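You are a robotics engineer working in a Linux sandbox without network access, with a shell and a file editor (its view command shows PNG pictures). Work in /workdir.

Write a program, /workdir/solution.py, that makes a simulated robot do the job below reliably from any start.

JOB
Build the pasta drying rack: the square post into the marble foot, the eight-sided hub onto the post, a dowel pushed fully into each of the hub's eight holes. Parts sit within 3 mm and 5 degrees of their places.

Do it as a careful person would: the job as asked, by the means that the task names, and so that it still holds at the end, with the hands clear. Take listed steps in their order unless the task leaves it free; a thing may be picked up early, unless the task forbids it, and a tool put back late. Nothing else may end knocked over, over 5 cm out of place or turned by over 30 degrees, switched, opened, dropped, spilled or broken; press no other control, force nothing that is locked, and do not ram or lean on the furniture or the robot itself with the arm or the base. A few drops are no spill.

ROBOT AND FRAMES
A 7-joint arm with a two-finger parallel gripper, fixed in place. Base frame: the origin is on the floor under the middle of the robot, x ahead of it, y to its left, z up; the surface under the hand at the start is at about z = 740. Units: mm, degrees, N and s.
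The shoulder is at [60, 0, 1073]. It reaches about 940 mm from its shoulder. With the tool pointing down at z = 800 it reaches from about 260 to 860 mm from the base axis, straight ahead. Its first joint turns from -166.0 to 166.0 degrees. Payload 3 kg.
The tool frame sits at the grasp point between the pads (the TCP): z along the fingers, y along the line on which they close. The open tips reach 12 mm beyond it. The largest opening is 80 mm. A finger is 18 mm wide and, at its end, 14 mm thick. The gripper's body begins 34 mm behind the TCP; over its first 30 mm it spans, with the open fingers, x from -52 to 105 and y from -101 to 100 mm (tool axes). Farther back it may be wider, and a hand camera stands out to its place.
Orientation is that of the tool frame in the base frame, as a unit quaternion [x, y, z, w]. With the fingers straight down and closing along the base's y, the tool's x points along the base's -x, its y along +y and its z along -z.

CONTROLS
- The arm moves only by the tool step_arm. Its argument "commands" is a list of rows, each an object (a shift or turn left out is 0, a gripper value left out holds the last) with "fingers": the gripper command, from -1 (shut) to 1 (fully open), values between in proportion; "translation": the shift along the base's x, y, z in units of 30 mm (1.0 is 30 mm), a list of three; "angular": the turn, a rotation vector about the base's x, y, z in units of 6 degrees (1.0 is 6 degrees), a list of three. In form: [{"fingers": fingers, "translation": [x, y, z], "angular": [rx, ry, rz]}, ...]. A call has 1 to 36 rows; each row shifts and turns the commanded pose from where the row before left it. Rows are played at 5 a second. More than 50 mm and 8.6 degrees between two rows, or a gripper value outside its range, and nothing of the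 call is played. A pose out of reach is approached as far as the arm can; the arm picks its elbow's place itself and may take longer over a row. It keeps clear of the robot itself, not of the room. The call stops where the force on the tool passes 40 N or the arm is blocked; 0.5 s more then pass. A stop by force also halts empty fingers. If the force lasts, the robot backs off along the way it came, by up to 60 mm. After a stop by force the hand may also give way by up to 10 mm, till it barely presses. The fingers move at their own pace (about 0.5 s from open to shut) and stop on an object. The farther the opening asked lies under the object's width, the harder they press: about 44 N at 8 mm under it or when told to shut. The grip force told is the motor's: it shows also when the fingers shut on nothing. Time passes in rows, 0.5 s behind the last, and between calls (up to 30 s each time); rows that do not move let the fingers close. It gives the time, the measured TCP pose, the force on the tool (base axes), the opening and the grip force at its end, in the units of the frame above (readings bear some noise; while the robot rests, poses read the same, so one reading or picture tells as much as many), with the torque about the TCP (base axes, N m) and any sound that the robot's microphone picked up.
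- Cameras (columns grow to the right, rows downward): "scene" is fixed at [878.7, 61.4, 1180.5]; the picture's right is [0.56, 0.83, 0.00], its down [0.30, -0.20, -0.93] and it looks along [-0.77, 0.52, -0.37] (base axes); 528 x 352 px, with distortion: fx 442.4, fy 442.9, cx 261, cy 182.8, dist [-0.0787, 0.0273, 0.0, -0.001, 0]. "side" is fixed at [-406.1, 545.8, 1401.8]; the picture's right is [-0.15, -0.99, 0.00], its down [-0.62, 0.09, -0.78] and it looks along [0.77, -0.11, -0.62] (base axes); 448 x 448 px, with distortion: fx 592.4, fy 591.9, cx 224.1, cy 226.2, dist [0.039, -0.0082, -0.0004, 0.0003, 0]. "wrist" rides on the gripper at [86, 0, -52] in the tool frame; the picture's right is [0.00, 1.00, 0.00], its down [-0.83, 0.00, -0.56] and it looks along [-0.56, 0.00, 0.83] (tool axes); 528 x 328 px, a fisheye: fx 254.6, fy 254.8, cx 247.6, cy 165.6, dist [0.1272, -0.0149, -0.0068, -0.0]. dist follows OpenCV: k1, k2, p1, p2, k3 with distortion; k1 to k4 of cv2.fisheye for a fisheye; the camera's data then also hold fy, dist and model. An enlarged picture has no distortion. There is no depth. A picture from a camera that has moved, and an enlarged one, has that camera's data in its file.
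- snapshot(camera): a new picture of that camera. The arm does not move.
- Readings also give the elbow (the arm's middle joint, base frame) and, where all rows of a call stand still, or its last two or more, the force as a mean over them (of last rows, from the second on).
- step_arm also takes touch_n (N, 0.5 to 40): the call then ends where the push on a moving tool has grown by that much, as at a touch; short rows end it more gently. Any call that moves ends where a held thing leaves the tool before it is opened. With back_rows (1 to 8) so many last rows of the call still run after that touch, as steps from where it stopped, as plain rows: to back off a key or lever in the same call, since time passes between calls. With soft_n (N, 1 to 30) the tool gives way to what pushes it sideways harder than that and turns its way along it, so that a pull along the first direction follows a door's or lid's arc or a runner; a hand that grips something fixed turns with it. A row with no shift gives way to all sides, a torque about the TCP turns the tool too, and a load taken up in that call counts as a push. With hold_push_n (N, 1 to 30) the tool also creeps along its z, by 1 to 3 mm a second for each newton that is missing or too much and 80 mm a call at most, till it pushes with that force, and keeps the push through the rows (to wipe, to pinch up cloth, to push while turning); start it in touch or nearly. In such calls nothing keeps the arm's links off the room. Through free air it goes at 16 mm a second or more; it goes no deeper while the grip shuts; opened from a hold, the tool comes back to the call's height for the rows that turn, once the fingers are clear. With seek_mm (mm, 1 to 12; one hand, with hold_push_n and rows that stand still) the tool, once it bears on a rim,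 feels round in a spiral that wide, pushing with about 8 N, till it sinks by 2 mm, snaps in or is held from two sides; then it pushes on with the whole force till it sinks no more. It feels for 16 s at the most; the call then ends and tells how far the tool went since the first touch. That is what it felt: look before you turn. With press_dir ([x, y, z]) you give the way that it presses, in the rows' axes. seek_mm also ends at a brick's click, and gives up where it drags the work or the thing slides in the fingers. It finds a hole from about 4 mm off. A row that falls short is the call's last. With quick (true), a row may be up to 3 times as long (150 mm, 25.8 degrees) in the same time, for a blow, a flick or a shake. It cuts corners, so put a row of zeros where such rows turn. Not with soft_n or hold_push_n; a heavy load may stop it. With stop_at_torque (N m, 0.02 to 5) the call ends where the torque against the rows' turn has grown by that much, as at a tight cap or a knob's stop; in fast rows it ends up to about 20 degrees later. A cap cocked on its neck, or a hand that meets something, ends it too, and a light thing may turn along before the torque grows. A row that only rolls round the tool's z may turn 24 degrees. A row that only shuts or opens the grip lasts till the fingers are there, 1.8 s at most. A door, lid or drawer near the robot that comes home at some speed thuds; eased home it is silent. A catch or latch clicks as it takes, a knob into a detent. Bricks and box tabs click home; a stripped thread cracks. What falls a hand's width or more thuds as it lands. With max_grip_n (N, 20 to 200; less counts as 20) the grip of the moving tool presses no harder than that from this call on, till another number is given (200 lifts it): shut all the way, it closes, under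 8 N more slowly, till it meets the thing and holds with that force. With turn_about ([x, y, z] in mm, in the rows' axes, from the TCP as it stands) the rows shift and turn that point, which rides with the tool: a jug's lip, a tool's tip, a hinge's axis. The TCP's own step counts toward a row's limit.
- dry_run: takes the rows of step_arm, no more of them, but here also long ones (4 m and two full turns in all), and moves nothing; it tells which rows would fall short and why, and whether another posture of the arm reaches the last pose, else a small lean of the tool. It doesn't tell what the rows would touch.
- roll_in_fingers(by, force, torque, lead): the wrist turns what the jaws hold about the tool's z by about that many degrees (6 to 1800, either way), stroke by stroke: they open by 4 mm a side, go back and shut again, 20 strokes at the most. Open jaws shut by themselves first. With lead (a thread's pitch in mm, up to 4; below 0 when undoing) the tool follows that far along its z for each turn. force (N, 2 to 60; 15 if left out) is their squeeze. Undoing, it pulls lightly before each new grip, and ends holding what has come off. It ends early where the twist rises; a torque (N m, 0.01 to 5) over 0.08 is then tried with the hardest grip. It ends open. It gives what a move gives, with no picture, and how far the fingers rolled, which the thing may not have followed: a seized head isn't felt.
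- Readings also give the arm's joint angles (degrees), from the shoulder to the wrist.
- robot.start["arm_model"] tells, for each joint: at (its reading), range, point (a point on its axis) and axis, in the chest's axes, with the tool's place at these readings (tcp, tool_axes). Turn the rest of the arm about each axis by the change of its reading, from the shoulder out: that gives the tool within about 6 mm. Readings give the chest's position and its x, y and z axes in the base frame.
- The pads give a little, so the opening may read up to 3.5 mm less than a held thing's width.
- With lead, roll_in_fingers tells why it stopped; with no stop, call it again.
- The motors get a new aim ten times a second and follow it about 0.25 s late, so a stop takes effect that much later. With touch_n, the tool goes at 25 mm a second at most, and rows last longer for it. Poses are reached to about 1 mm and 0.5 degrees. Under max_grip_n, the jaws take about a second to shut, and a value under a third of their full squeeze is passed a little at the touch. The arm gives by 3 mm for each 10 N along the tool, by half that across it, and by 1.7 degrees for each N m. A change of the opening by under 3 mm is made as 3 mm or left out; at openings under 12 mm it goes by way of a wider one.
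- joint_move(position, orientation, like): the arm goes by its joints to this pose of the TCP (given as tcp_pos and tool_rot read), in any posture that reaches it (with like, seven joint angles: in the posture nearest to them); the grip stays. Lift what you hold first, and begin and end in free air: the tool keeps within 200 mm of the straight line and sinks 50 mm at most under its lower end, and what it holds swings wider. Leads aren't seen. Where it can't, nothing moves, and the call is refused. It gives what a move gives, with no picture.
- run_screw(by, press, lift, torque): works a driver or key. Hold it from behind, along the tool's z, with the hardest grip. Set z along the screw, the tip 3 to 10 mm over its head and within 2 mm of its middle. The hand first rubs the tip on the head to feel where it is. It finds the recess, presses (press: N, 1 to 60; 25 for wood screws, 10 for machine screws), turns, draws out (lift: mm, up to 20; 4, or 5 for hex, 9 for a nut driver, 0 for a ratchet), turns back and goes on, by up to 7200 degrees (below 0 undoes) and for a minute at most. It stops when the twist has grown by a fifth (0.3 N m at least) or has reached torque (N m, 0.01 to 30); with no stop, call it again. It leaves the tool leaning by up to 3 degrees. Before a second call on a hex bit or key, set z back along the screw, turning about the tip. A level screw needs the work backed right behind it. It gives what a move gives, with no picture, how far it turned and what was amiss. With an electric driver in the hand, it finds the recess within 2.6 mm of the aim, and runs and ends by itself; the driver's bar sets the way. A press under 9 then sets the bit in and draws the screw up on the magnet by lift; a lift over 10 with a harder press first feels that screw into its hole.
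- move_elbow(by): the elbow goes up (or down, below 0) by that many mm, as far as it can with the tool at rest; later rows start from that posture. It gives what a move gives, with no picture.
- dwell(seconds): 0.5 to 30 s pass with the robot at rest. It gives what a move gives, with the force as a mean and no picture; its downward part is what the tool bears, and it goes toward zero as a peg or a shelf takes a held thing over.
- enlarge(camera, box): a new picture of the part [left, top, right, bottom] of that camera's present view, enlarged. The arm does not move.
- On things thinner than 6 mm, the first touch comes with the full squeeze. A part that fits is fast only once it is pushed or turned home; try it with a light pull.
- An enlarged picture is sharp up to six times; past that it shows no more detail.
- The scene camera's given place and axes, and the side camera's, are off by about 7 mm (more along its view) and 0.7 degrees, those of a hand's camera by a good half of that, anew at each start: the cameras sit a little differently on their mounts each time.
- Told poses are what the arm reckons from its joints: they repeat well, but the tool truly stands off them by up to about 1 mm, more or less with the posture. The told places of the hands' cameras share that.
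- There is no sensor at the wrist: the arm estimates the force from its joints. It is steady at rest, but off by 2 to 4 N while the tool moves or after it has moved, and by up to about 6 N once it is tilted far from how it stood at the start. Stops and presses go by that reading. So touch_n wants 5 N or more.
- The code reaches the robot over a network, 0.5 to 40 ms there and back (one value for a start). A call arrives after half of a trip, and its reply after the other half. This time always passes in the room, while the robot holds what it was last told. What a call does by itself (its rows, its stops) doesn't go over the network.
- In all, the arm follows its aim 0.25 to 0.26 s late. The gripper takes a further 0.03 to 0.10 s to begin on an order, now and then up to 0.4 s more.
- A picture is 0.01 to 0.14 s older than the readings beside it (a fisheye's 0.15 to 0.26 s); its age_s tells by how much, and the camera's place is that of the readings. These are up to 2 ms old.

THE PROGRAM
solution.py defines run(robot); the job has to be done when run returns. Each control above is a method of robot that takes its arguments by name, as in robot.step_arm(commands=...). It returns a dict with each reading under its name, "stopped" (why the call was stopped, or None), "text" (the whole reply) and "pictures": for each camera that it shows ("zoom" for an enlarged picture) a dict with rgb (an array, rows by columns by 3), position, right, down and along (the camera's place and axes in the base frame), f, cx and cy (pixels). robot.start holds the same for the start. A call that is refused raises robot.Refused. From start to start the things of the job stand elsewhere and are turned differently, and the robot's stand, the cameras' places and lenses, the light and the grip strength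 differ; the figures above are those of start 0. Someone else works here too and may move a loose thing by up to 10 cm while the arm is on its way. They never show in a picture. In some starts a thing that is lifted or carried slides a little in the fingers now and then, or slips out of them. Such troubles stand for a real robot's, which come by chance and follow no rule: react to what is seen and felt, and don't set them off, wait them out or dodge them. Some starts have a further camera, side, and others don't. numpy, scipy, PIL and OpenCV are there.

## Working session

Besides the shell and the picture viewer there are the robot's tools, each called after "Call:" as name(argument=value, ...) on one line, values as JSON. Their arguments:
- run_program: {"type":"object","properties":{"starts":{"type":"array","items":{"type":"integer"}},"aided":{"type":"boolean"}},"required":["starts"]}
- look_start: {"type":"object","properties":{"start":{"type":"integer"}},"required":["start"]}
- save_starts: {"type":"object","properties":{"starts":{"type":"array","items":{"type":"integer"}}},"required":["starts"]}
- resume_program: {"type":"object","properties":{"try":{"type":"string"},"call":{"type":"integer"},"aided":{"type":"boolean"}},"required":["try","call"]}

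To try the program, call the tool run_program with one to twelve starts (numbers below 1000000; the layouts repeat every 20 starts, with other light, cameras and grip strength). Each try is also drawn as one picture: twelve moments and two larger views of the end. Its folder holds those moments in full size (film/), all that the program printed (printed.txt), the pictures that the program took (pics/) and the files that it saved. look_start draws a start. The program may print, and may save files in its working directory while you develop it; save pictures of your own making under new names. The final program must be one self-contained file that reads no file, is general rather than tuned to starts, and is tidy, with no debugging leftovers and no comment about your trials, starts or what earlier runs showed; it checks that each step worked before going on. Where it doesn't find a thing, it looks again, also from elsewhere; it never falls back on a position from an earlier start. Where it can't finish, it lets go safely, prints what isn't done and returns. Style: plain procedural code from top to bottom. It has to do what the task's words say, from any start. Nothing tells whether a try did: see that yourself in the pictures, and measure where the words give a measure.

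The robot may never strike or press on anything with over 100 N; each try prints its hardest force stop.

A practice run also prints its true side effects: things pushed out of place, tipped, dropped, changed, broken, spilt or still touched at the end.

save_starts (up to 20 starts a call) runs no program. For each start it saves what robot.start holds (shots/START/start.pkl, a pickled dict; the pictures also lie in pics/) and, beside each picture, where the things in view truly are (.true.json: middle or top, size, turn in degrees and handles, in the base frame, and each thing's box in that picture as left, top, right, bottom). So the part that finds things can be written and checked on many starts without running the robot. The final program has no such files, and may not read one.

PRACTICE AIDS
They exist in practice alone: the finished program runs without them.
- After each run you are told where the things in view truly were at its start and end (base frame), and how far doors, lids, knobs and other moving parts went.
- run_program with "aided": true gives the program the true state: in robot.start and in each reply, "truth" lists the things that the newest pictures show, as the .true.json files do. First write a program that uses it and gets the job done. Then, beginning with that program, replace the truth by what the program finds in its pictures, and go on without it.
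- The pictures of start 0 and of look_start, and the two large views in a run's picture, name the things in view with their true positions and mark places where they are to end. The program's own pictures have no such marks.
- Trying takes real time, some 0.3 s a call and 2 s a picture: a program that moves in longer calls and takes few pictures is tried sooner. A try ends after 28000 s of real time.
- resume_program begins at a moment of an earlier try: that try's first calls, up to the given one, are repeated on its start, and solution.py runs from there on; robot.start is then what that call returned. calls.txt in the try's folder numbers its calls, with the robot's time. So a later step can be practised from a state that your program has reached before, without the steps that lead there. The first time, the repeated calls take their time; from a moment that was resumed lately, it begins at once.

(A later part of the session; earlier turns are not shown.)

Call:
run_program(starts=[20,22,24,25,27,29,30,32], aided=true)

```text
start 20: the program ran to its end; ended at 266 s after 337 calls; force stops 0; side effects: none; picture: runs/024_start20/film.png
truly, at the start (base frame, mm): marble foot middle [235.0, 616.0, 767.0], turned -130.0 degrees; square post middle [430.0, 653.0, 752.0], turned -49.0 degrees; eight-sided hub middle [97.0, 537.0, 779.0], turned 43.0 degrees; dowel middle [260.0, 375.0, 758.0], turned 38.0 degrees; dowel middle [287.0, 395.0, 758.0], turned 38.0 degrees; dowel middle [313.0, 416.0, 758.0], turned 38.0 degrees; dowel middle [340.0, 437.0, 758.0], turned 38.0 degrees; dowel middle [367.0, 458.0, 758.0], turned 38.0 degrees; dowel middle [394.0, 478.0, 758.0], turned 38.0 degrees; dowel middle [421.0, 499.0, 758.0], turned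 38.0 degrees; dowel middle [448.0, 520.0, 758.0], turned 38.0 degrees; dowel rest middle [354.0, 448.0, 749.0], turned -52.0 degrees; brown mailer right inner wall middle [61.0, 695.0, 741.0], turned to 0.0 degrees (shut 90.0, open 0.0); brown mailer right front ear middle [-50.0, 684.0, 741.0], turned to -0.0 degrees (shut 90.0, open 0.0); brown mailer right wall top middle [38.0, 717.0, 741.0], turned to 0.0 degrees (shut 90.0, open 0.0); brown mailer right outer wall middle [16.0, 740.0, 741.0], turned to -0.0 degrees (shut 90.0, open 0.0)
truly, at the end (base frame, mm): marble foot middle [235.0, 616.0, 767.0], turned -130.0 degrees; square post middle [350.0, 605.0, 780.0], turned 13.0 degrees; eight-sided hub middle [97.0, 537.0, 779.0], turned 43.0 degrees; dowel middle [260.0, 375.0, 758.0], turned 38.0 degrees; dowel middle [287.0, 396.0, 758.0], turned 38.0 degrees; dowel middle [314.0, 416.0, 758.0], turned 38.0 degrees; dowel middle [341.0, 437.0, 758.0], turned 38.0 degrees; dowel middle [368.0, 458.0, 758.0], turned 38.0 degrees; dowel middle [394.0, 479.0, 758.0], turned 38.0 degrees; dowel middle [423.0, 500.0, 758.0], turned -142.0 degrees; dowel middle [450.0, 521.0, 758.0], turned 38.0 degrees
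truly, parts that move: brown mailer right inner wall turns from 90 (shut) to 0 (open) degrees: 0 at the start, 0 to 0 on the way, 0 at the end; brown mailer right front ear turns from 90 (shut) to 0 (open) degrees: -0 at the start, -0 to -0 on the way, -0 at the end; brown mailer right wall top turns from 90 (shut) to 0 (open) degrees: 0 at the start, 0 to 0 on the way, 0 at the end; brown mailer right outer wall turns from 90 (shut) to 0 (open) degrees: -0 at the start, -0 to -0 on the way, -0 at the end; brown mailer right back ear turns from 90 (shut) to 0 (open) degrees: 0 at the start, 0 to 0 on the way, 0 at the end; brown mailer right lid wing turns from 90 (shut) to 0 (open) degrees: 0 at the start, 0 to 0 on the way, 0 at the end
Trouble: the post slipped out of the fingers.
Trouble: the post is nowhere to be seen.
Trouble: the post is nowhere to be seen.
Trouble: the post is nowhere to be seen.
Trouble: the post is nowhere to be seen.
Trouble: the post is nowhere to be seen.
Not done: the post isn't in the foot; the hub isn't on the post; no dowel in 8 of the holes.

start 22: the program ran to its end; ended at 838 s after 565 calls; force stops 0; side effects: none; picture: runs/024_start22/film.png
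truly, at the start (base frame, mm): marble foot middle [277.0, 652.0, 767.0], turned 37.0 degrees; square post middle [382.0, 741.0, 752.0], turned -46.0 degrees; eight-sided hub middle [103.0, 591.0, 779.0], turned 20.0 degrees; dowel middle [287.0, 365.0, 758.0], turned 45.0 degrees; dowel middle [311.0, 389.0, 758.0], turned 45.0 degrees; dowel middle [335.0, 413.0, 758.0], turned 45.0 degrees; dowel middle [359.0, 437.0, 758.0], turned 45.0 degrees; dowel middle [383.0, 461.0, 758.0], turned 45.0 degrees; dowel middle [407.0, 485.0, 758.0], turned 45.0 degrees; dowel middle [431.0, 509.0, 758.0], turned 45.0 degrees; dowel middle [455.0, 533.0, 758.0], turned 45.0 degrees; dowel rest middle [371.0, 450.0, 749.0], turned -45.0 degrees; brown mailer right inner wall middle [96.0, 730.0, 741.0], turned to 0.0 degrees (shut 90.0, open 0.0); brown mailer right front ear middle [-15.0, 719.0, 741.0], turned to -0.0 degrees (shut 90.0, open 0.0); brown mailer right wall top middle [74.0, 753.0, 741.0], turned to 0.0 degrees (shut 90.0, open 0.0); brown mailer right outer wall middle [51.0, 776.0, 741.0], turned to -0.0 degrees (shut 90.0, open 0.0)
truly, at the end (base frame, mm): marble foot middle [252.0, 703.0, 767.0], turned 39.0 degrees; square post middle [252.0, 703.0, 866.0], turned 129.0 degrees; eight-sided hub middle [252.0, 703.0, 997.0], turned 39.0 degrees; dowel middle [242.0, 606.0, 996.0], turned 13.0 degrees; dowel middle [314.0, 627.0, 995.0], turned 54.0 degrees; dowel middle [350.0, 692.0, 995.0], turned 100.0 degrees; dowel middle [176.0, 642.0, 995.0], turned -36.0 degrees; dowel middle [330.0, 764.0, 995.0], turned 132.0 degrees; dowel middle [263.0, 801.0, 995.0], turned -19.0 degrees; dowel middle [155.0, 714.0, 995.0], turned -81.0 degrees; dowel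 middle [190.0, 779.0, 996.0], turned 32.0 degrees
truly, parts that move: brown mailer right inner wall turns from 90 (shut) to 0 (open) degrees: 0 at the start, 0 to 0 on the way, 0 at the end; brown mailer right front ear turns from 90 (shut) to 0 (open) degrees: -0 at the start, -0 to -0 on the way, -0 at the end; brown mailer right wall top turns from 90 (shut) to 0 (open) degrees: 0 at the start, 0 to 0 on the way, 0 at the end; brown mailer right outer wall turns from 90 (shut) to 0 (open) degrees: -0 at the start, -0 to -0 on the way, -0 at the end; brown mailer right back ear turns from 90 (shut) to 0 (open) degrees: 0 at the start, 0 to 0 on the way, 0 at the end; brown mailer right lid wing turns from 90 (shut) to 0 (open) degrees: 0 at the start, 0 to 0 on the way, 0 at the end
Trouble: the foot can't be seen from enough sides.
Trouble: the dowel slipped out of the fingers.
The rack is built.

start 24: the program ran to its end; ended at 794 s after 556 calls; force stops 0; side effects: none; picture: runs/024_start24/film.png
truly, at the start (base frame, mm): marble foot middle [303.0, 599.0, 767.0], turned -31.0 degrees; square post middle [501.0, 587.0, 752.0], turned -40.0 degrees; eight-sided hub middle [252.0, 417.0, 779.0], turned -48.0 degrees; dowel middle [370.0, 290.0, 758.0], turned 45.0 degrees; dowel middle [394.0, 315.0, 758.0], turned 45.0 degrees; dowel middle [418.0, 339.0, 758.0], turned 45.0 degrees; dowel middle [442.0, 363.0, 758.0], turned 45.0 degrees; dowel middle [466.0, 387.0, 758.0], turned 45.0 degrees; dowel middle [490.0, 411.0, 758.0], turned 45.0 degrees; dowel middle [514.0, 435.0, 758.0], turned 45.0 degrees; dowel middle [538.0, 459.0, 758.0], turned 45.0 degrees; brown mailer right inner wall middle [167.0, 660.0,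 741.0], turned to 0.0 degrees (shut 90.0, open 0.0); brown mailer right wall top middle [144.0, 682.0, 741.0], turned to 0.0 degrees (shut 90.0, open 0.0); brown mailer right front ear middle [55.0, 648.0, 741.0], turned to -0.0 degrees (shut 90.0, open 0.0); dowel rest middle [455.0, 375.0, 749.0], turned -45.0 degrees; brown mailer right outer wall middle [121.0, 705.0, 741.0], turned to -0.0 degrees (shut 90.0, open 0.0)
truly, at the end (base frame, mm): marble foot middle [304.0, 600.0, 767.0], turned -30.0 degrees; square post middle [304.0, 599.0, 866.0], turned 150.0 degrees; eight-sided hub middle [304.0, 600.0, 997.0], turned -30.0 degrees; dowel middle [389.0, 551.0, 995.0], turned 77.0 degrees; dowel middle [329.0, 505.0, 996.0], turned 14.0 degrees; dowel middle [254.0, 515.0, 995.0], turned -15.0 degrees; dowel middle [398.0, 625.0, 995.0], turned 118.0 degrees; dowel middle [353.0, 684.0, 995.0], turned 165.0 degrees; dowel middle [209.0, 575.0, 995.0], turned -62.0 degrees; dowel middle [279.0, 695.0, 996.0], turned -144.0 degrees; dowel middle [219.0, 650.0, 995.0], turned -105.0 degrees
truly, parts that move: brown mailer right inner wall turns from 90 (shut) to 0 (open) degrees: 0 at the start, 0 to 0 on the way, 0 at the end; brown mailer right wall top turns from 90 (shut) to 0 (open) degrees: 0 at the start, 0 to 0 on the way, 0 at the end; brown mailer right front ear turns from 90 (shut) to 0 (open) degrees: -0 at the start, -0 to -0 on the way, -0 at the end; brown mailer right outer wall turns from 90 (shut) to 0 (open) degrees: -0 at the start, -0 to -0 on the way, -0 at the end; brown mailer right back ear turns from 90 (shut) to 0 (open) degrees: 0 at the start, 0 to 0 on the way, 0 at the end; brown mailer right lid wing turns from 90 (shut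) to 0 (open) degrees: 0 at the start, 0 to 0 on the way, 0 at the end
Trouble: the dowel slipped out of the fingers.
The rack is built.

start 25: the program ran to its end; ended at 1002 s after 770 calls; force stops 0; side effects: none; picture: runs/024_start25/film.png
truly, at the start (base frame, mm): marble foot middle [269.0, 629.0, 767.0], turned -46.0 degrees; square post middle [411.0, 722.0, 752.0], turned -43.0 degrees; eight-sided hub middle [247.0, 443.0, 779.0], turned 138.0 degrees; dowel middle [371.0, 336.0, 758.0], turned 49.0 degrees; dowel middle [394.0, 362.0, 758.0], turned 49.0 degrees; dowel middle [416.0, 388.0, 758.0], turned 49.0 degrees; dowel middle [438.0, 414.0, 758.0], turned 49.0 degrees; dowel middle [460.0, 439.0, 758.0], turned 49.0 degrees; dowel middle [482.0, 465.0, 758.0], turned 49.0 degrees; dowel middle [504.0, 491.0, 758.0], turned 49.0 degrees; dowel middle [527.0, 517.0, 758.0], turned 49.0 degrees; brown mailer right front ear middle [20.0, 684.0, 741.0], turned to -0.0 degrees (shut 90.0, open 0.0); brown mailer right inner wall middle [132.0, 695.0, 741.0], turned to 0.0 degrees (shut 90.0, open 0.0); brown mailer right wall top middle [109.0, 717.0, 741.0], turned to 0.0 degrees (shut 90.0, open 0.0); brown mailer right outer wall middle [86.0, 740.0, 741.0], turned to -0.0 degrees (shut 90.0, open 0.0); brown mailer front wall middle [-66.0, 768.0, 741.0], turned to 0.0 degrees (shut 90.0, open 0.0)
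truly, at the end (base frame, mm): marble foot middle [269.0, 630.0, 767.0], turned -46.0 degrees; square post middle [269.0, 630.0, 866.0], turned 134.0 degrees; eight-sided hub middle [269.0, 630.0, 997.0], turned 134.0 degrees; dowel middle [336.0, 558.0, 995.0], turned 57.0 degrees; dowel middle [266.0, 532.0, 995.0], turned 14.0 degrees; dowel middle [367.0, 627.0, 995.0], turned 106.0 degrees; dowel middle [198.0, 562.0, 995.0], turned -33.0 degrees; dowel middle [340.0, 697.0, 996.0], turned 138.0 degrees; dowel middle [271.0, 728.0, 996.0], turned -175.0 degrees; dowel middle [171.0, 632.0, 995.0], turned -76.0 degrees; dowel middle [201.0, 700.0, 995.0], turned -136.0 degrees
truly, parts that move: brown mailer right front ear turns from 90 (shut) to 0 (open) degrees: -0 at the start, -0 to -0 on the way, -0 at the end; brown mailer right inner wall turns from 90 (shut) to 0 (open) degrees: 0 at the start, 0 to 0 on the way, 0 at the end; brown mailer right wall top turns from 90 (shut) to 0 (open) degrees: 0 at the start, 0 to 0 on the way, 0 at the end; brown mailer right outer wall turns from 90 (shut) to 0 (open) degrees: -0 at the start, -0 to -0 on the way, -0 at the end; brown mailer front wall turns from 90 (shut) to 0 (open) degrees: 0 at the start, 0 to 0 on the way, 0 at the end; brown mailer right back ear turns from 90 (shut) to 0 (open) degrees: 0 at the start, 0 to 0 on the way, 0 at the end; brown mailer right lid wing turns from 90 (shut) to 0 (open) degrees: 0 at the start, 0 to 0 on the way, 0 at the end
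Trouble: the post slipped out of the fingers.
Trouble: the post slipped out of the fingers.
Trouble: the dowel slipped out of the fingers.
Trouble: the dowel slipped out of the fingers.
Trouble: the dowel slipped out of the fingers.
The rack is built.

start 27: the program ran to its end; ended at 828 s after 531 calls; force stops 0; side effects: none; picture: runs/024_start27/film.png
truly, at the start (base frame, mm): marble foot middle [319.0, 624.0, 767.0], turned -51.0 degrees; square post middle [479.0, 655.0, 752.0], turned -47.0 degrees; eight-sided hub middle [207.0, 510.0, 779.0], turned -52.0 degrees; dowel middle [312.0, 362.0, 758.0], turned 37.0 degrees; dowel middle [339.0, 382.0, 758.0], turned 37.0 degrees; dowel middle [367.0, 403.0, 758.0], turned 37.0 degrees; dowel middle [394.0, 423.0, 758.0], turned 37.0 degrees; dowel middle [421.0, 444.0, 758.0], turned 37.0 degrees; dowel middle [448.0, 464.0, 758.0], turned 37.0 degrees; dowel middle [475.0, 485.0, 758.0], turned 37.0 degrees; dowel middle [502.0, 505.0, 758.0], turned 37.0 degrees; brown mailer right front ear middle [20.0, 684.0, 741.0], turned to -0.0 degrees (shut 90.0, open 0.0); brown mailer right inner wall middle [132.0, 695.0, 741.0], turned to 0.0 degrees (shut 90.0, open 0.0); brown mailer right wall top middle [109.0, 717.0, 741.0], turned to 0.0 degrees (shut 90.0, open 0.0); brown mailer right outer wall middle [86.0, 740.0, 741.0], turned to -0.0 degrees (shut 90.0, open 0.0); brown mailer front wall middle [-66.0, 768.0, 741.0], turned to 0.0 degrees (shut 90.0, open 0.0)
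truly, at the end (base frame, mm): marble foot middle [290.0, 683.0, 767.0], turned -52.0 degrees; square post middle [290.0, 683.0, 866.0], turned 38.0 degrees; eight-sided hub middle [290.0, 683.0, 997.0], turned -52.0 degrees; dowel middle [278.0, 586.0, 996.0], turned 19.0 degrees; dowel middle [351.0, 606.0, 995.0], turned 51.0 degrees; dowel middle [388.0, 671.0, 995.0], turned 98.0 degrees; dowel middle [213.0, 623.0, 995.0], turned -38.0 degrees; dowel middle [369.0, 743.0, 995.0], turned 131.0 degrees; dowel middle [193.0, 696.0, 995.0], turned -81.0 degrees; dowel middle [302.0, 780.0, 996.0], turned -51.0 degrees; dowel middle [230.0, 760.0, 996.0], turned 15.0 degrees
truly, parts that move: brown mailer right front ear turns from 90 (shut) to 0 (open) degrees: -0 at the start, -0 to -0 on the way, -0 at the end; brown mailer right inner wall turns from 90 (shut) to 0 (open) degrees: 0 at the start, 0 to 0 on the way, 0 at the end; brown mailer right wall top turns from 90 (shut) to 0 (open) degrees: 0 at the start, 0 to 0 on the way, 0 at the end; brown mailer right outer wall turns from 90 (shut) to 0 (open) degrees: -0 at the start, -0 to -0 on the way, -0 at the end; brown mailer front wall turns from 90 (shut) to 0 (open) degrees: 0 at the start, 0 to 0 on the way, 0 at the end; brown mailer right back ear turns from 90 (shut) to 0 (open) degrees: 0 at the start, 0 to 0 on the way, 0 at the end; brown mailer right lid wing turns from 90 (shut) to 0 (open) degrees: 0 at the start, 0 to 0 on the way, 0 at the end
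Trouble: the foot can't be seen from enough sides.
The rack is built.

start 29: the program ran to its end; ended at 994 s after 717 calls; force stops 0; side effects: none; picture: runs/024_start29/film.png
truly, at the start (base frame, mm): marble foot middle [380.0, 639.0, 767.0], turned -45.0 degrees; square post middle [531.0, 706.0, 752.0], turned -42.0 degrees; eight-sided hub middle [215.0, 577.0, 779.0], turned -58.0 degrees; dowel middle [388.0, 377.0, 758.0], turned 49.0 degrees; dowel middle [411.0, 402.0, 758.0], turned 49.0 degrees; dowel middle [433.0, 428.0, 758.0], turned 49.0 degrees; dowel middle [456.0, 453.0, 758.0], turned 49.0 degrees; dowel middle [478.0, 479.0, 758.0], turned 49.0 degrees; dowel middle [501.0, 504.0, 758.0], turned 49.0 degrees; dowel middle [523.0, 530.0, 758.0], turned 49.0 degrees; dowel middle [546.0, 556.0, 758.0], turned 49.0 degrees; whey pan middle [615.0, 290.0, 751.0], turned 45.0 degrees; curd mould middle [686.0, 149.0, 773.0], turned 45.0 degrees
truly, at the end (base frame, mm): marble foot middle [380.0, 639.0, 767.0], turned -45.0 degrees; square post middle [379.0, 639.0, 866.0], turned 45.0 degrees; eight-sided hub middle [380.0, 639.0, 997.0], turned -45.0 degrees; dowel middle [380.0, 541.0, 995.0], turned 13.0 degrees; dowel middle [450.0, 570.0, 996.0], turned 47.0 degrees; dowel middle [310.0, 570.0, 995.0], turned 135.0 degrees; dowel middle [478.0, 640.0, 996.0], turned 95.0 degrees; dowel middle [449.0, 709.0, 995.0], turned 139.0 degrees; dowel middle [379.0, 737.0, 996.0], turned -20.0 degrees; dowel middle [282.0, 640.0, 995.0], turned -76.0 degrees; dowel middle [309.0, 708.0, 995.0], turned 33.0 degrees
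truly, parts that move: brown mailer right inner wall turns from 90 (shut) to 0 (open) degrees: 0 at the start, 0 to 0 on the way, 0 at the end; brown mailer right wall top turns from 90 (shut) to 0 (open) degrees: 0 at the start, 0 to 0 on the way, 0 at the end; brown mailer right outer wall turns from 90 (shut) to 0 (open) degrees: -0 at the start, -0 to -0 on the way, -0 at the end; brown mailer right back ear turns from 90 (shut) to 0 (open) degrees: 0 at the start, 0 to 0 on the way, 0 at the end; brown mailer right front ear turns from 90 (shut) to 0 (open) degrees: -0 at the start, -0 to -0 on the way, -0 at the end; brown mailer right lid wing turns from 90 (shut) to 0 (open) degrees: 0 at the start, 0 to 0 on the way, 0 at the end
Trouble: the hand didn't get where it should (None).
Trouble: the dowel slipped out of the fingers.
Trouble: the dowel slipped out of the fingers.
Trouble: the dowel slipped out of the fingers.
The rack is built.

start 30: the program ran to its end; ended at 1729 s after 1386 calls; force stops 0; side effects: none; picture: runs/024_start30/film.png
truly, at the start (base frame, mm): marble foot middle [309.0, 564.0, 767.0], turned -47.0 degrees; square post middle [427.0, 646.0, 752.0], turned -49.0 degrees; eight-sided hub middle [195.0, 451.0, 779.0], turned 118.0 degrees; dowel middle [303.0, 306.0, 758.0], turned 40.0 degrees; dowel middle [330.0, 328.0, 758.0], turned 40.0 degrees; dowel middle [356.0, 349.0, 758.0], turned 40.0 degrees; dowel middle [382.0, 371.0, 758.0], turned 40.0 degrees; dowel middle [408.0, 393.0, 758.0], turned 40.0 degrees; dowel middle [434.0, 415.0, 758.0], turned 40.0 degrees; dowel middle [460.0, 437.0, 758.0], turned 40.0 degrees; dowel middle [486.0, 458.0, 758.0], turned 40.0 degrees; brown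 mailer right front ear middle [20.0, 613.0, 741.0], turned to -0.0 degrees (shut 90.0, open 0.0); brown mailer right inner wall middle [131.0, 624.0, 741.0], turned to 0.0 degrees (shut 90.0, open 0.0); brown mailer right wall top middle [109.0, 647.0, 741.0], turned to 0.0 degrees (shut 90.0, open 0.0); brown mailer right outer wall middle [86.0, 670.0, 741.0], turned to -0.0 degrees (shut 90.0, open 0.0); brown mailer front wall middle [-66.0, 698.0, 741.0], turned to 0.0 degrees (shut 90.0, open 0.0)
truly, at the end (base frame, mm): marble foot middle [308.0, 566.0, 767.0], turned -48.0 degrees; square post middle [308.0, 566.0, 866.0], turned 132.0 degrees; eight-sided hub middle [308.0, 566.0, 997.0], turned 132.0 degrees; dowel middle [303.0, 468.0, 995.0], turned 11.0 degrees; dowel middle [236.0, 500.0, 995.0], turned -33.0 degrees; dowel middle [381.0, 632.0, 995.0], turned 145.0 degrees; dowel middle [210.0, 626.0, 746.0], turned 118.0 degrees; dowel middle [314.0, 664.0, 995.0], turned -171.0 degrees; dowel middle [242.0, 638.0, 995.0], turned -136.0 degrees; dowel middle [374.0, 493.0, 996.0], turned -143.0 degrees; dowel middle [406.0, 562.0, 996.0], turned 93.0 degrees; dowel rest middle [397.0, 385.0, 749.0], turned -50.0 degrees
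truly, parts that move: brown mailer right front ear turns from 90 (shut) to 0 (open) degrees: -0 at the start, -0 to -0 on the way, 0 at the end; brown mailer right inner wall turns from 90 (shut) to 0 (open) degrees: 0 at the start, 0 to 0 on the way, -0 at the end; brown mailer right wall top turns from 90 (shut) to 0 (open) degrees: 0 at the start, 0 to 0 on the way, -0 at the end; brown mailer right outer wall turns from 90 (shut) to 0 (open) degrees: -0 at the start, -0 to -0 on the way, 0 at the end; brown mailer front wall turns from 90 (shut) to 0 (open) degrees: 0 at the start, 0 to 0 on the way, 0 at the end; brown mailer right back ear turns from 90 (shut) to 0 (open) degrees: 0 at the start, 0 to 0 on the way, 0 at the end; brown mailer right lid wing turns from 90 (shut) to 0 (open) degrees: 0 at the start, 0 to 0 on the way, 0 at the end
Trouble: the dowel slipped out of the fingers.
Trouble: the dowel slipped out of the fingers.
Trouble: the dowel slipped out of the fingers.
Trouble: the dowel slipped out of the fingers.
Trouble: the dowel doesn't go into its hole.
Trouble: the dowel doesn't go into its hole.
Trouble: the dowel doesn't go into its hole.
Trouble: a dowel is out of its hole.
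Trouble: no dowel lies where the hand can grip it.
Trouble: no dowel lies where the hand can grip it.
Trouble: no dowel lies where the hand can grip it.
Trouble: no dowel lies where the hand can grip it.
Trouble: no dowel lies where the hand can grip it.
Not done: no dowel in 1 of the holes.

start 32: the program ran to its end; ended at 243 s after 284 calls; force stops 0; side effects: none; picture: runs/024_start32/film.png
truly, at the start (base frame, mm): marble foot middle [261.0, 665.0, 767.0], turned -153.0 degrees; square post middle [373.0, 750.0, 752.0], turned -36.0 degrees; eight-sided hub middle [179.0, 508.0, 779.0], turned 120.0 degrees; dowel middle [278.0, 393.0, 758.0], turned 37.0 degrees; dowel middle [305.0, 413.0, 758.0], turned 37.0 degrees; dowel middle [332.0, 433.0, 758.0], turned 37.0 degrees; dowel middle [360.0, 454.0, 758.0], turned 37.0 degrees; dowel middle [387.0, 474.0, 758.0], turned 37.0 degrees; dowel middle [414.0, 494.0, 758.0], turned 37.0 degrees; dowel middle [442.0, 514.0, 758.0], turned 37.0 degrees; dowel middle [469.0, 535.0, 758.0], turned 37.0 degrees; dowel rest middle [374.0, 464.0, 749.0], turned -53.0 degrees
truly, at the end (base frame, mm): marble foot middle [261.0, 665.0, 767.0], turned -153.0 degrees; square post middle [268.0, 664.0, 807.0], turned -129.0 degrees; eight-sided hub middle [179.0, 508.0, 779.0], turned 120.0 degrees; dowel middle [278.0, 393.0, 758.0], turned 37.0 degrees; dowel middle [305.0, 413.0, 758.0], turned 37.0 degrees; dowel middle [332.0, 433.0, 758.0], turned 37.0 degrees; dowel middle [360.0, 454.0, 758.0], turned 37.0 degrees; dowel middle [387.0, 474.0, 758.0], turned 37.0 degrees; dowel middle [414.0, 494.0, 758.0], turned 37.0 degrees; dowel middle [442.0, 514.0, 758.0], turned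 37.0 degrees; dowel middle [469.0, 535.0, 758.0], turned 37.0 degrees
truly, parts that move: brown mailer right inner wall turns from 90 (shut) to 0 (open) degrees: 0 at the start, 0 to 0 on the way, 0 at the end; brown mailer right wall top turns from 90 (shut) to 0 (open) degrees: 0 at the start, 0 to 0 on the way, 0 at the end; brown mailer right outer wall turns from 90 (shut) to 0 (open) degrees: -0 at the start, -0 to -0 on the way, -0 at the end; brown mailer right back ear turns from 90 (shut) to 0 (open) degrees: 0 at the start, 0 to 0 on the way, 0 at the end; brown mailer right front ear turns from 90 (shut) to 0 (open) degrees: -0 at the start, -0 to -0 on the way, -0 at the end; brown mailer right lid wing turns from 90 (shut) to 0 (open) degrees: 0 at the start, 0 to 0 on the way, 0 at the end
Trouble: the post slipped out of the fingers.
Trouble: the foot is nowhere to be seen.
Trouble: the foot is nowhere to be seen.
Trouble: the foot is nowhere to be seen.
Trouble: the foot is nowhere to be seen.
Trouble: the foot is nowhere to be seen.
Not done: the post isn't in the foot; the hub isn't on the post; no dowel in 8 of the holes.
```

```bash
cd /workdir; ls; cat drops.txt; wc -l src/*; ls runs | tail -12
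```

```text
__pycache__
base.py
dbg.py
drops.txt
ed.py
exp1.py
exp2.py
exp3.py
exp4.py
exp5.py
exp6.py
exp7.py
expj.py
feas.py
geo1.py
hand.py
lg.sh
lib.py
mk.sh
mont.py
off.py
old
pics
rect.py
runs
shots
solution.py
src
start0
t1.py
t10.py
t11.py
t12.py
t13.py
t14.py
t15.py
t16.py
t17.py
t18.py
t19.py
t2.py
t20.py
t21.py
t22.py
t23.py
t3.py
t4.py
t5.py
t6.py
t7.py
t8.py
t9.py
tab.py
tdet.py
tmp
dict(post=0.4,hub=0,dowel=0.4,h=(30,110),max=dict(post=1,dowel=3))
  180 src/10_head.py
  236 src/20_arm.py
  412 src/30_vision.py
  164 src/35_room.py
  152 src/40_find.py
  143 src/45_grip.py
  107 src/50_post.py
   97 src/60_hub.py
  251 src/70_dowels.py
  103 src/80_run.py
 1845 total
023_start23
023_start26
023_start28
023_start9
024_start20
024_start22
024_start24
024_start25
024_start27
024_start29
024_start30
024_start32
```

```bash
cd /workdir; cat src/10_head.py src/20_arm.py
```

```text
"""Builds the pasta drying rack: the post into the foot, the hub onto the post, eight dowels into the hub.

The hand camera finds every part and measures it by fitting its edges. Poses are 4 x 4 matrices in the
base frame; lengths are in mm and angles in degrees.
"""
from contextlib import suppress
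from copy import copy
from itertools import product
from types import SimpleNamespace

import cv2
import numpy as np
from scipy.optimize import least_squares
from scipy.spatial.transform import Rotation

X, Y, Z = np.eye(3)
TABLE = 740.0

# The parts. Foot and hub have their origin in the middle of their underside; post and dowel have it in
# their middle and lie along their z.
FOOT_RADIUS, MARBLE_TOP, COLLAR_TOP = 80.0, 30.0, 55.0
COLLAR_HALF, SOCKET_HALF, SOCKET_DEPTH = 21.0, 12.2, 49.0
POST_HALF, POST_LENGTH = 12.0, 240.0
HUB_HALF, HUB_UNDERSIDE, HUB_TOP, HUB_SOCKET = 40.0, 28.0, 52.0, 28.0
HOLE_HEIGHT, HOLE_RADIUS, HOLE_DEPTH = 40.0, 6.15, 22.0
KNOB_RADIUS, KNOB_TOP = 13.0, 78.0
DOWEL_RADIUS, DOWEL_LENGTH, DOWEL_ON_REST = 6.0, 160.0, 18.0
POST_TOP = COLLAR_TOP - SOCKET_DEPTH + POST_LENGTH
HUB_ON_POST = POST_TOP - HUB_SOCKET

# The arm: from shoulder to wrist when stretched, and where the wrist lies from the TCP.
ARM_LENGTH, WRIST_BEHIND, WRIST_ASIDE = 719.4, 207.2, 88.0

# The hand as boxes in the tool frame, each by two corners, and one finger from its pad's face.
HAND = np.array([[[-20, -97, -44], [20, 97, -34]], [[-24, -103, -80], [24, 103, -42]],
                 [[-31, -92, -107], [31, 92, -70]], [[-88, -46, -150], [88, 46, -107]],
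                 [[-53, -17, -84], [-30, 17, -46]], [[20, -10, -107], [85, 10, -62]],
                 [[75, -14, -84], [99, 14, -48]], [[99, -14, -78], [111, 14, -56]]], float)
FINGER = np.array([[[-9, 0, -10], [9, 14, 12]], [[-10, 9, -22], [10, 20, -6]], [[-11, 13, -35], [11, 27, -22]]], float)

# With the TCP this high above the table, the hand swings clear over the finished rack.
FREE_HEIGHT = 400.0


class Trouble(Exception):
    """A step that can't be finished."""


class NoWay(Trouble):
    """A place that the arm can't get to."""


# ---------------------------------------------------------------- geometry

def unit(v):
    v = np.asarray(v, float)
    return v / np.maximum(np.linalg.norm(v, axis=-1, keepdims=True), 1e-12)


def level(v):
    """The level direction of a vector."""
    return unit([v[0], v[1], 0.0])


def heading(angle):
    return np.array([np.cos(np.radians(angle)), np.sin(np.radians(angle)), 0.0])


def azimuth(v):
    return np.degrees(np.arctan2(v[1], v[0]))


def wrap(angle, period=360.0):
    return (angle + period / 2) % period - period / 2


def angle_between(a, b):
    return np.degrees(np.arccos(np.clip(unit(a) @ unit(b), -1, 1)))


def turn(rotvec):
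    return Rotation.from_rotvec(np.array(rotvec, float), degrees=True).as_matrix()


def rotvec(R):
    return Rotation.from_matrix(R).as_rotvec(degrees=True)


def axes(z, x):
    """The rotation with this z axis, and an x axis as near to the given one as can be."""
    z = unit(z)
    x = unit(x - z * (x @ z))
    return np.column_stack([x, np.cross(z, x), z])


def pose(p=(0, 0, 0), R=None):
    T = np.eye(4)
    T[:3, 3] = p
    if R is not None:
        T[:3, :3] = R
    return T


def upright(p, yaw):
    return pose(p, turn(Z * yaw))


def inverse(T):
    return pose(-T[:3, :3].T @ T[:3, 3], T[:3, :3].T)


def place(T, points):
    return np.asarray(points, float) @ T[:3, :3].T + T[:3, 3]


def shifted(T, d):
    return pose(T[:3, 3] + d, T[:3, :3])


def turned(T, by, about):
    R = turn(by)
    return pose(about + R @ (T[:3, 3] - about), R @ T[:3, :3])


def difference(A, B):
    """The shift and the turn that lead from pose A to pose B."""
    return B[:3, 3] - A[:3, 3], rotvec(B[:3, :3] @ A[:3, :3].T)


def blend(A, B, t):
    d, w = difference(A, B)
    return pose(A[:3, 3] + t * d, turn(t * w) @ A[:3, :3])


def distance_to_segment(points, a, b):
    t = np.clip((points - a) @ (b - a) / max((b - a) @ (b - a), 1e-9), 0, 1)
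    return np.linalg.norm(points - a - t[..., None] * (b - a), axis=-1)


def ends(T, length):
    return place(T, [-Z * length / 2, Z * length / 2])


def apart(A, B):
    return np.linalg.norm(A[:3, 3] - B[:3, 3])


def ends_apart(A, B, length=DOWEL_LENGTH):
    """How far the ends of a bar at pose A lie from those at pose B, whichever way round."""
    return min(np.linalg.norm(ends(A, length) - ends(B, length)[::way], axis=1).max() for way in (1, -1))


def backed(T, distance):
    return T @ pose(-Z * distance)


def in_socket(foot, quarter=0):
    """The pose of the post standing in the foot; its z points down."""
    return foot @ pose(Z * (POST_TOP - POST_LENGTH / 2), axes(-Z, heading(90 * quarter)))


def on_post(post, quarter=0):
    """The pose of the hub sitting on the standing post."""
    return upright(ends(post, POST_LENGTH)[0] - Z * HUB_SOCKET, azimuth(post[:3, 0]) + 90 * quarter)


def in_hole(hub, hole, depth=HOLE_DEPTH, roll=0.0):
    """The pose of a dowel that is so deep in this hole; its z points outward, and its x up but for the roll."""
    out = heading(45 * hole)
    return hub @ pose(Z * HOLE_HEIGHT + out * (HUB_HALF - depth + DOWEL_LENGTH / 2), axes(out, Z) @ turn(Z * roll))


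def mouth_of(hub, hole):
    return place(hub, Z * HOLE_HEIGHT + heading(45 * hole) * HUB_HALF)


def depth_in(hub, hole, dowel):
    return HUB_HALF - place(inverse(hub) @ dowel, -Z * DOWEL_LENGTH / 2) @ heading(45 * hole)


# ---------------------------------------------------------------- the arm's joints

def chain(arm, joints):
    """The tool's pose at these joint angles, with a point on each joint's axis and that axis."""
    T, points, directions = np.eye(4), [], []
    for point, axis, change in zip(arm.points, arm.axes, np.radians(joints - arm.zero)):
        points.append(T[:3, :3] @ point + T[:3, 3])
        directions.append(T[:3, :3] @ axis)
        R = cv2.Rodrigues(axis * change)[0]
        T = T @ pose(point - R @ point, R)
    return T @ arm.tool, np.array(points), np.array(directions)


def toward_robot(arm, T):
    return level(arm.points[0] - T[:3, 3])


def distance_out(arm, T):
    return np.linalg.norm((T[:3, 3] - arm.points[0])[:2])


def stretch_left(arm, T):
    """By how much the arm could still be stretched at this pose."""
    to_shoulder = arm.points[0] - place(T, -Z * WRIST_BEHIND)
    along = to_shoulder @ T[:3, 2]
    return ARM_LENGTH - np.hypot(np.linalg.norm(to_shoulder - along * T[:3, 2]) - WRIST_ASIDE, along)


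def joint_room(arm, joints):
    return np.minimum(joints - arm.range[:, 0], arm.range[:, 1] - joints).min()


def solve(arm, T, seed):
    """Joint angles near the seed that reach the pose with the elbow up, or None."""
    if stretch_left(arm, T) < 0:
        return None
    joints = np.array(seed, float)
    low, high = arm.range[:, 0] + 3, arm.range[:, 1] - 3
    low[3] = max(low[3], 28)
    for count in range(40):
        now, points, directions = chain(arm, joints)
        d, w = difference(now, T)
        if count > 5 and np.linalg.norm(d) < 0.5 and np.linalg.norm(w) < 0.2:
            return joints
        J = np.vstack([np.cross(directions, now[:3, 3] - points).T / 300, directions.T])
        wish = np.maximum(low + 15 - joints, 0) - np.maximum(joints - high + 15, 0)
        wish[2] -= 0.2 * joints[2]
        free = np.ones(7)
        for _ in range(2):
            pinv = (J * free).T @ np.linalg.inv(J * free @ J.T + 3e-4 * np.eye(6))
            step = pinv @ np.r_[np.degrees(d / 300), w] + (count < 5) * (np.eye(7) - pinv @ J) @ (wish * free)
            free = free * ((joints > low) | (step > 0)) * ((joints < high) | (step < 0))
        joints = np.clip(joints + step * min(1, 20 / max(abs(step).max(), 1e-9)), low, high)
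    return None


def postures(arm, T):
    """The different postures that reach the pose."""
    side = azimuth(place(T, -Z * WRIST_BEHIND) - arm.points[0])
    found = []
    for wrist in (0,) if T[2, 2] < -0.6 else (0, 75, -75, 135, -135):
        seed = np.array([side, 20, 0, 100, wrist, 55, 0.0])
        now = chain(arm, seed)[0]
        aligned = turn(unit(np.cross(now[:3, 2], T[:3, 2])) * angle_between(now[:3, 2], T[:3, 2])) @ now[:3, 0]
        for roll in -azimuth(T[:3, :3].T @ aligned) + np.array([0, -360, 360]):
            if arm.range[6, 0] - 45 < roll < arm.range[6, 1] + 45:
                joints = solve(arm, T, np.r_[seed[:6], roll])
                if joints is not None and all(abs(joints - other).max() > 25 for other in found):
                    found.append(joints)
    return found


# ---------------------------------------------------------------- moving

def connect(robot):
    """All that the program keeps in mind about the robot."""
    start, model = robot.start, robot.start["arm_model"]
    chest = pose(start["chest position"], np.array(start["chest axes"]).T)
    arm = SimpleNamespace(
        robot=robot, zero=np.array(model["at"]), range=np.array(model["range"]),
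        points=place(chest, model["point"]), axes=unit(np.array(model["axis"]) @ chest[:3, :3].T),
        tool=chest @ pose(model["tcp"], axes(model["tool_axes"][2], np.array(model["tool_axes"][0]))),
        lens=make_view(start["pictures"]["wrist"]), mount_error=np.eye(4), calibrated=False, load=None)
    note(arm, start)
    arm.aim = arm.tcp
    arm.mount = inverse(arm.tcp) @ arm.lens.told
    return arm


def note(arm, reply):
    """Takes in a call's readings. Gives why the call was stopped, or None."""
    arm.tcp = pose(reply["tcp_pos"], Rotation.from_quat(reply["tool_rot"]).as_matrix())
    arm.joints = np.array(reply["joint angles"])
    arm.force = np.array(reply.get("mean force") or reply["wrist_force"])
    arm.opening = reply["opening"]
    if reply.get("stopped"):
        arm.aim = arm.tcp
    if arm.load and arm.opening < arm.load.part.width - 5:
        lost, arm.load, arm.aim = arm.load, None, arm.tcp
        raise Trouble(f"the {lost.part.name} slipped out of the fingers")
    return reply.get("stopped")


def straight(A, B, step=40.0):
    d, w = difference(A, B)
    count = int(max(1, np.ceil(np.linalg.norm(d) / step), np.ceil(np.linalg.norm(w) / min(8.0, step / 2))))
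    return [blend(A, B, (i + 1) / count) for i in range(count)]


def glide(arm, T, step=30.0, **options):
    """Moves straight to the pose, by step mm a row, and comes to rest. Gives why it was stopped, or None."""
    path = straight(arm.aim, T, step) + [T, T]
    for first in range(0, len(path), 36):
        rows = []
        for P in path[first:first + 36]:
            d, w = difference(arm.aim, P)
            rows.append({"translation": (d / 30).round(7).tolist(), "angular": (w / 6).round(7).tolist()})
            arm.aim = P
        stopped = note(arm, arm.robot.step_arm(commands=rows, **options))
        if stopped:
            return stopped
    return None


def move(arm, T, step=30.0, **options):
    """Glides through free air, and checks that the hand gets there."""
    stopped = glide(arm, T, step, **options)
    if stopped or apart(arm.tcp, T) > 8:
        arm.aim = arm.tcp
        raise Trouble(f"the hand didn't get where it should ({stopped})")


def steer(arm, wanted, step=3.0):
    """Goes through poses that lie close together, taking half of the miss at each off on the way to the next."""
    was = arm.aim
    for T in wanted:
        move(arm, T @ inverse(was) @ blend(arm.aim, was @ inverse(arm.tcp) @ arm.aim, 0.5), step)
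        was = T


def jump(arm, T, joints, halvings=2):
    """Goes by the joints to a pose in free air; if that is refused, by way of the posture halfway there."""
    try:
        reply = arm.robot.joint_move(
            position=T[:3, 3].tolist(), orientation=Rotation.from_matrix(T[:3, :3]).as_quat().tolist(),
            like=joints.tolist())
    except arm.robot.Refused as refusal:
        if not halvings:
            raise NoWay(f"the arm can't swing there ({refusal})")
        halfway = (arm.joints + joints) / 2
        via = chain(arm, halfway)[0]
        jump(arm, shifted(via, Z * max(T[2, 3] - via[2, 3], 0)), halfway, halvings - 1)
        return jump(arm, T, joints, halvings - 1)
    stopped = note(arm, reply)
    arm.aim = arm.tcp
    if stopped:
        raise Trouble(f"the arm was stopped on its way ({stopped})")


def press_down(arm, force, rows, goal=None):
    """Presses down with the force (N) for so many rows. In the first two the hand turns and shifts to the goal."""
    d, w = difference(arm.tcp, arm.tcp if goal is None else goal)
    half = {"translation": (d * [1, 1, 0] / 60).tolist(), "angular": (w / 12).tolist()}
    note(arm, arm.robot.step_arm(commands=[half] * 2 + [{}] * (rows - 2), hold_push_n=float(np.clip(force, 1, 30)),
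                                 press_dir=[0, 0, -1]))
    arm.aim = arm.tcp


def ease_off(arm, free):
    """Raises the hand's aim till the upward force is back near the free one (N)."""
    for _ in range(8):
        if arm.force[2] - free < 3:
            break
        glide(arm, shifted(arm.aim, Z * np.clip(0.3 * (arm.force[2] - free), 1.5, 6)), 3)
    arm.aim = arm.tcp


def set_fingers(arm, opening):
    held, arm.load = arm.load, None
    note(arm, arm.robot.step_arm(commands=[{"fingers": opening / 40 - 1}, {}, {}]))
    if held:
        arm.aim = arm.tcp


# ---------------------------------------------------------------- the hand camera

def finger_boxes(opening):
    finger = FINGER + Y * opening / 2
    return np.sort(np.concatenate([finger, finger * [1, -1, 1]]), axis=1)


def from_hand(arm, view, tcp):
    """The view as the camera has it with the hand at this pose, past the fingers and what they hold."""
    view = copy(view)
    view.tcp, view.camera = tcp, tcp @ arm.mount @ arm.mount_error
    view.boxes = finger_boxes(arm.opening) + [[-1, 0, -1], [1, 0, 1]]
    if arm.load:
        view.beads = beads_at(arm.load.part, tcp @ arm.load.held) + [0, 0, 0, 1.5]
    return view


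def hand_view(arm, picture):
    view = make_view(picture)
    return from_hand(arm, view, view.told @ inverse(arm.mount))


def wide_view(arm):
    return hand_view(arm, arm.robot.snapshot(camera="wrist")["pictures"]["wrist"])


def close_view(arm, points, border):
    """An enlarged picture of these points with a border (mm) round them, or None if they are out of view."""
    lens = from_hand(arm, arm.lens, arm.tcp)
    pixels = project(lens, points)
    pad = border * lens.focal[0] / np.linalg.norm(points - lens.camera[:3, 3], axis=1)[:, None]
    wide = np.linalg.norm((pixels - lens.centre) / lens.focal, axis=1) < 0.95
    if not (wide & in_picture(lens, pixels, 0)).any():
        return None
    low, high = (pixels - pad)[wide].min(0), (pixels + pad)[wide].max(0)
    middle, half = (low + high) / 2, np.maximum((high - low) / 2, 20)
    box = np.r_[np.maximum(middle - half, 0), np.minimum(middle + half, lens.size)]
    picture = arm.robot.enlarge(camera="wrist", box=[int(round(b)) for b in box])["pictures"]["zoom"]
    return hand_view(arm, picture)


def looking_at(arm, spot, R, distance, raised=0.0):
    """The pose with rotation R at which the camera has the spot before it, so many degrees above its axis."""
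    ray = R @ arm.mount[:3, :3] @ turn(X * raised) @ Z
    return pose(spot - ray * distance - R @ arm.mount[:3, 3], R)


def hanging(camera_side, tilt=0.0, roll=0.0):
    """The hand pointing down with its camera on the given side; tilt turns the fingers away from the camera."""
    return axes(-Z, heading(camera_side)) @ turn(-Y * tilt) @ turn(X * roll)
```

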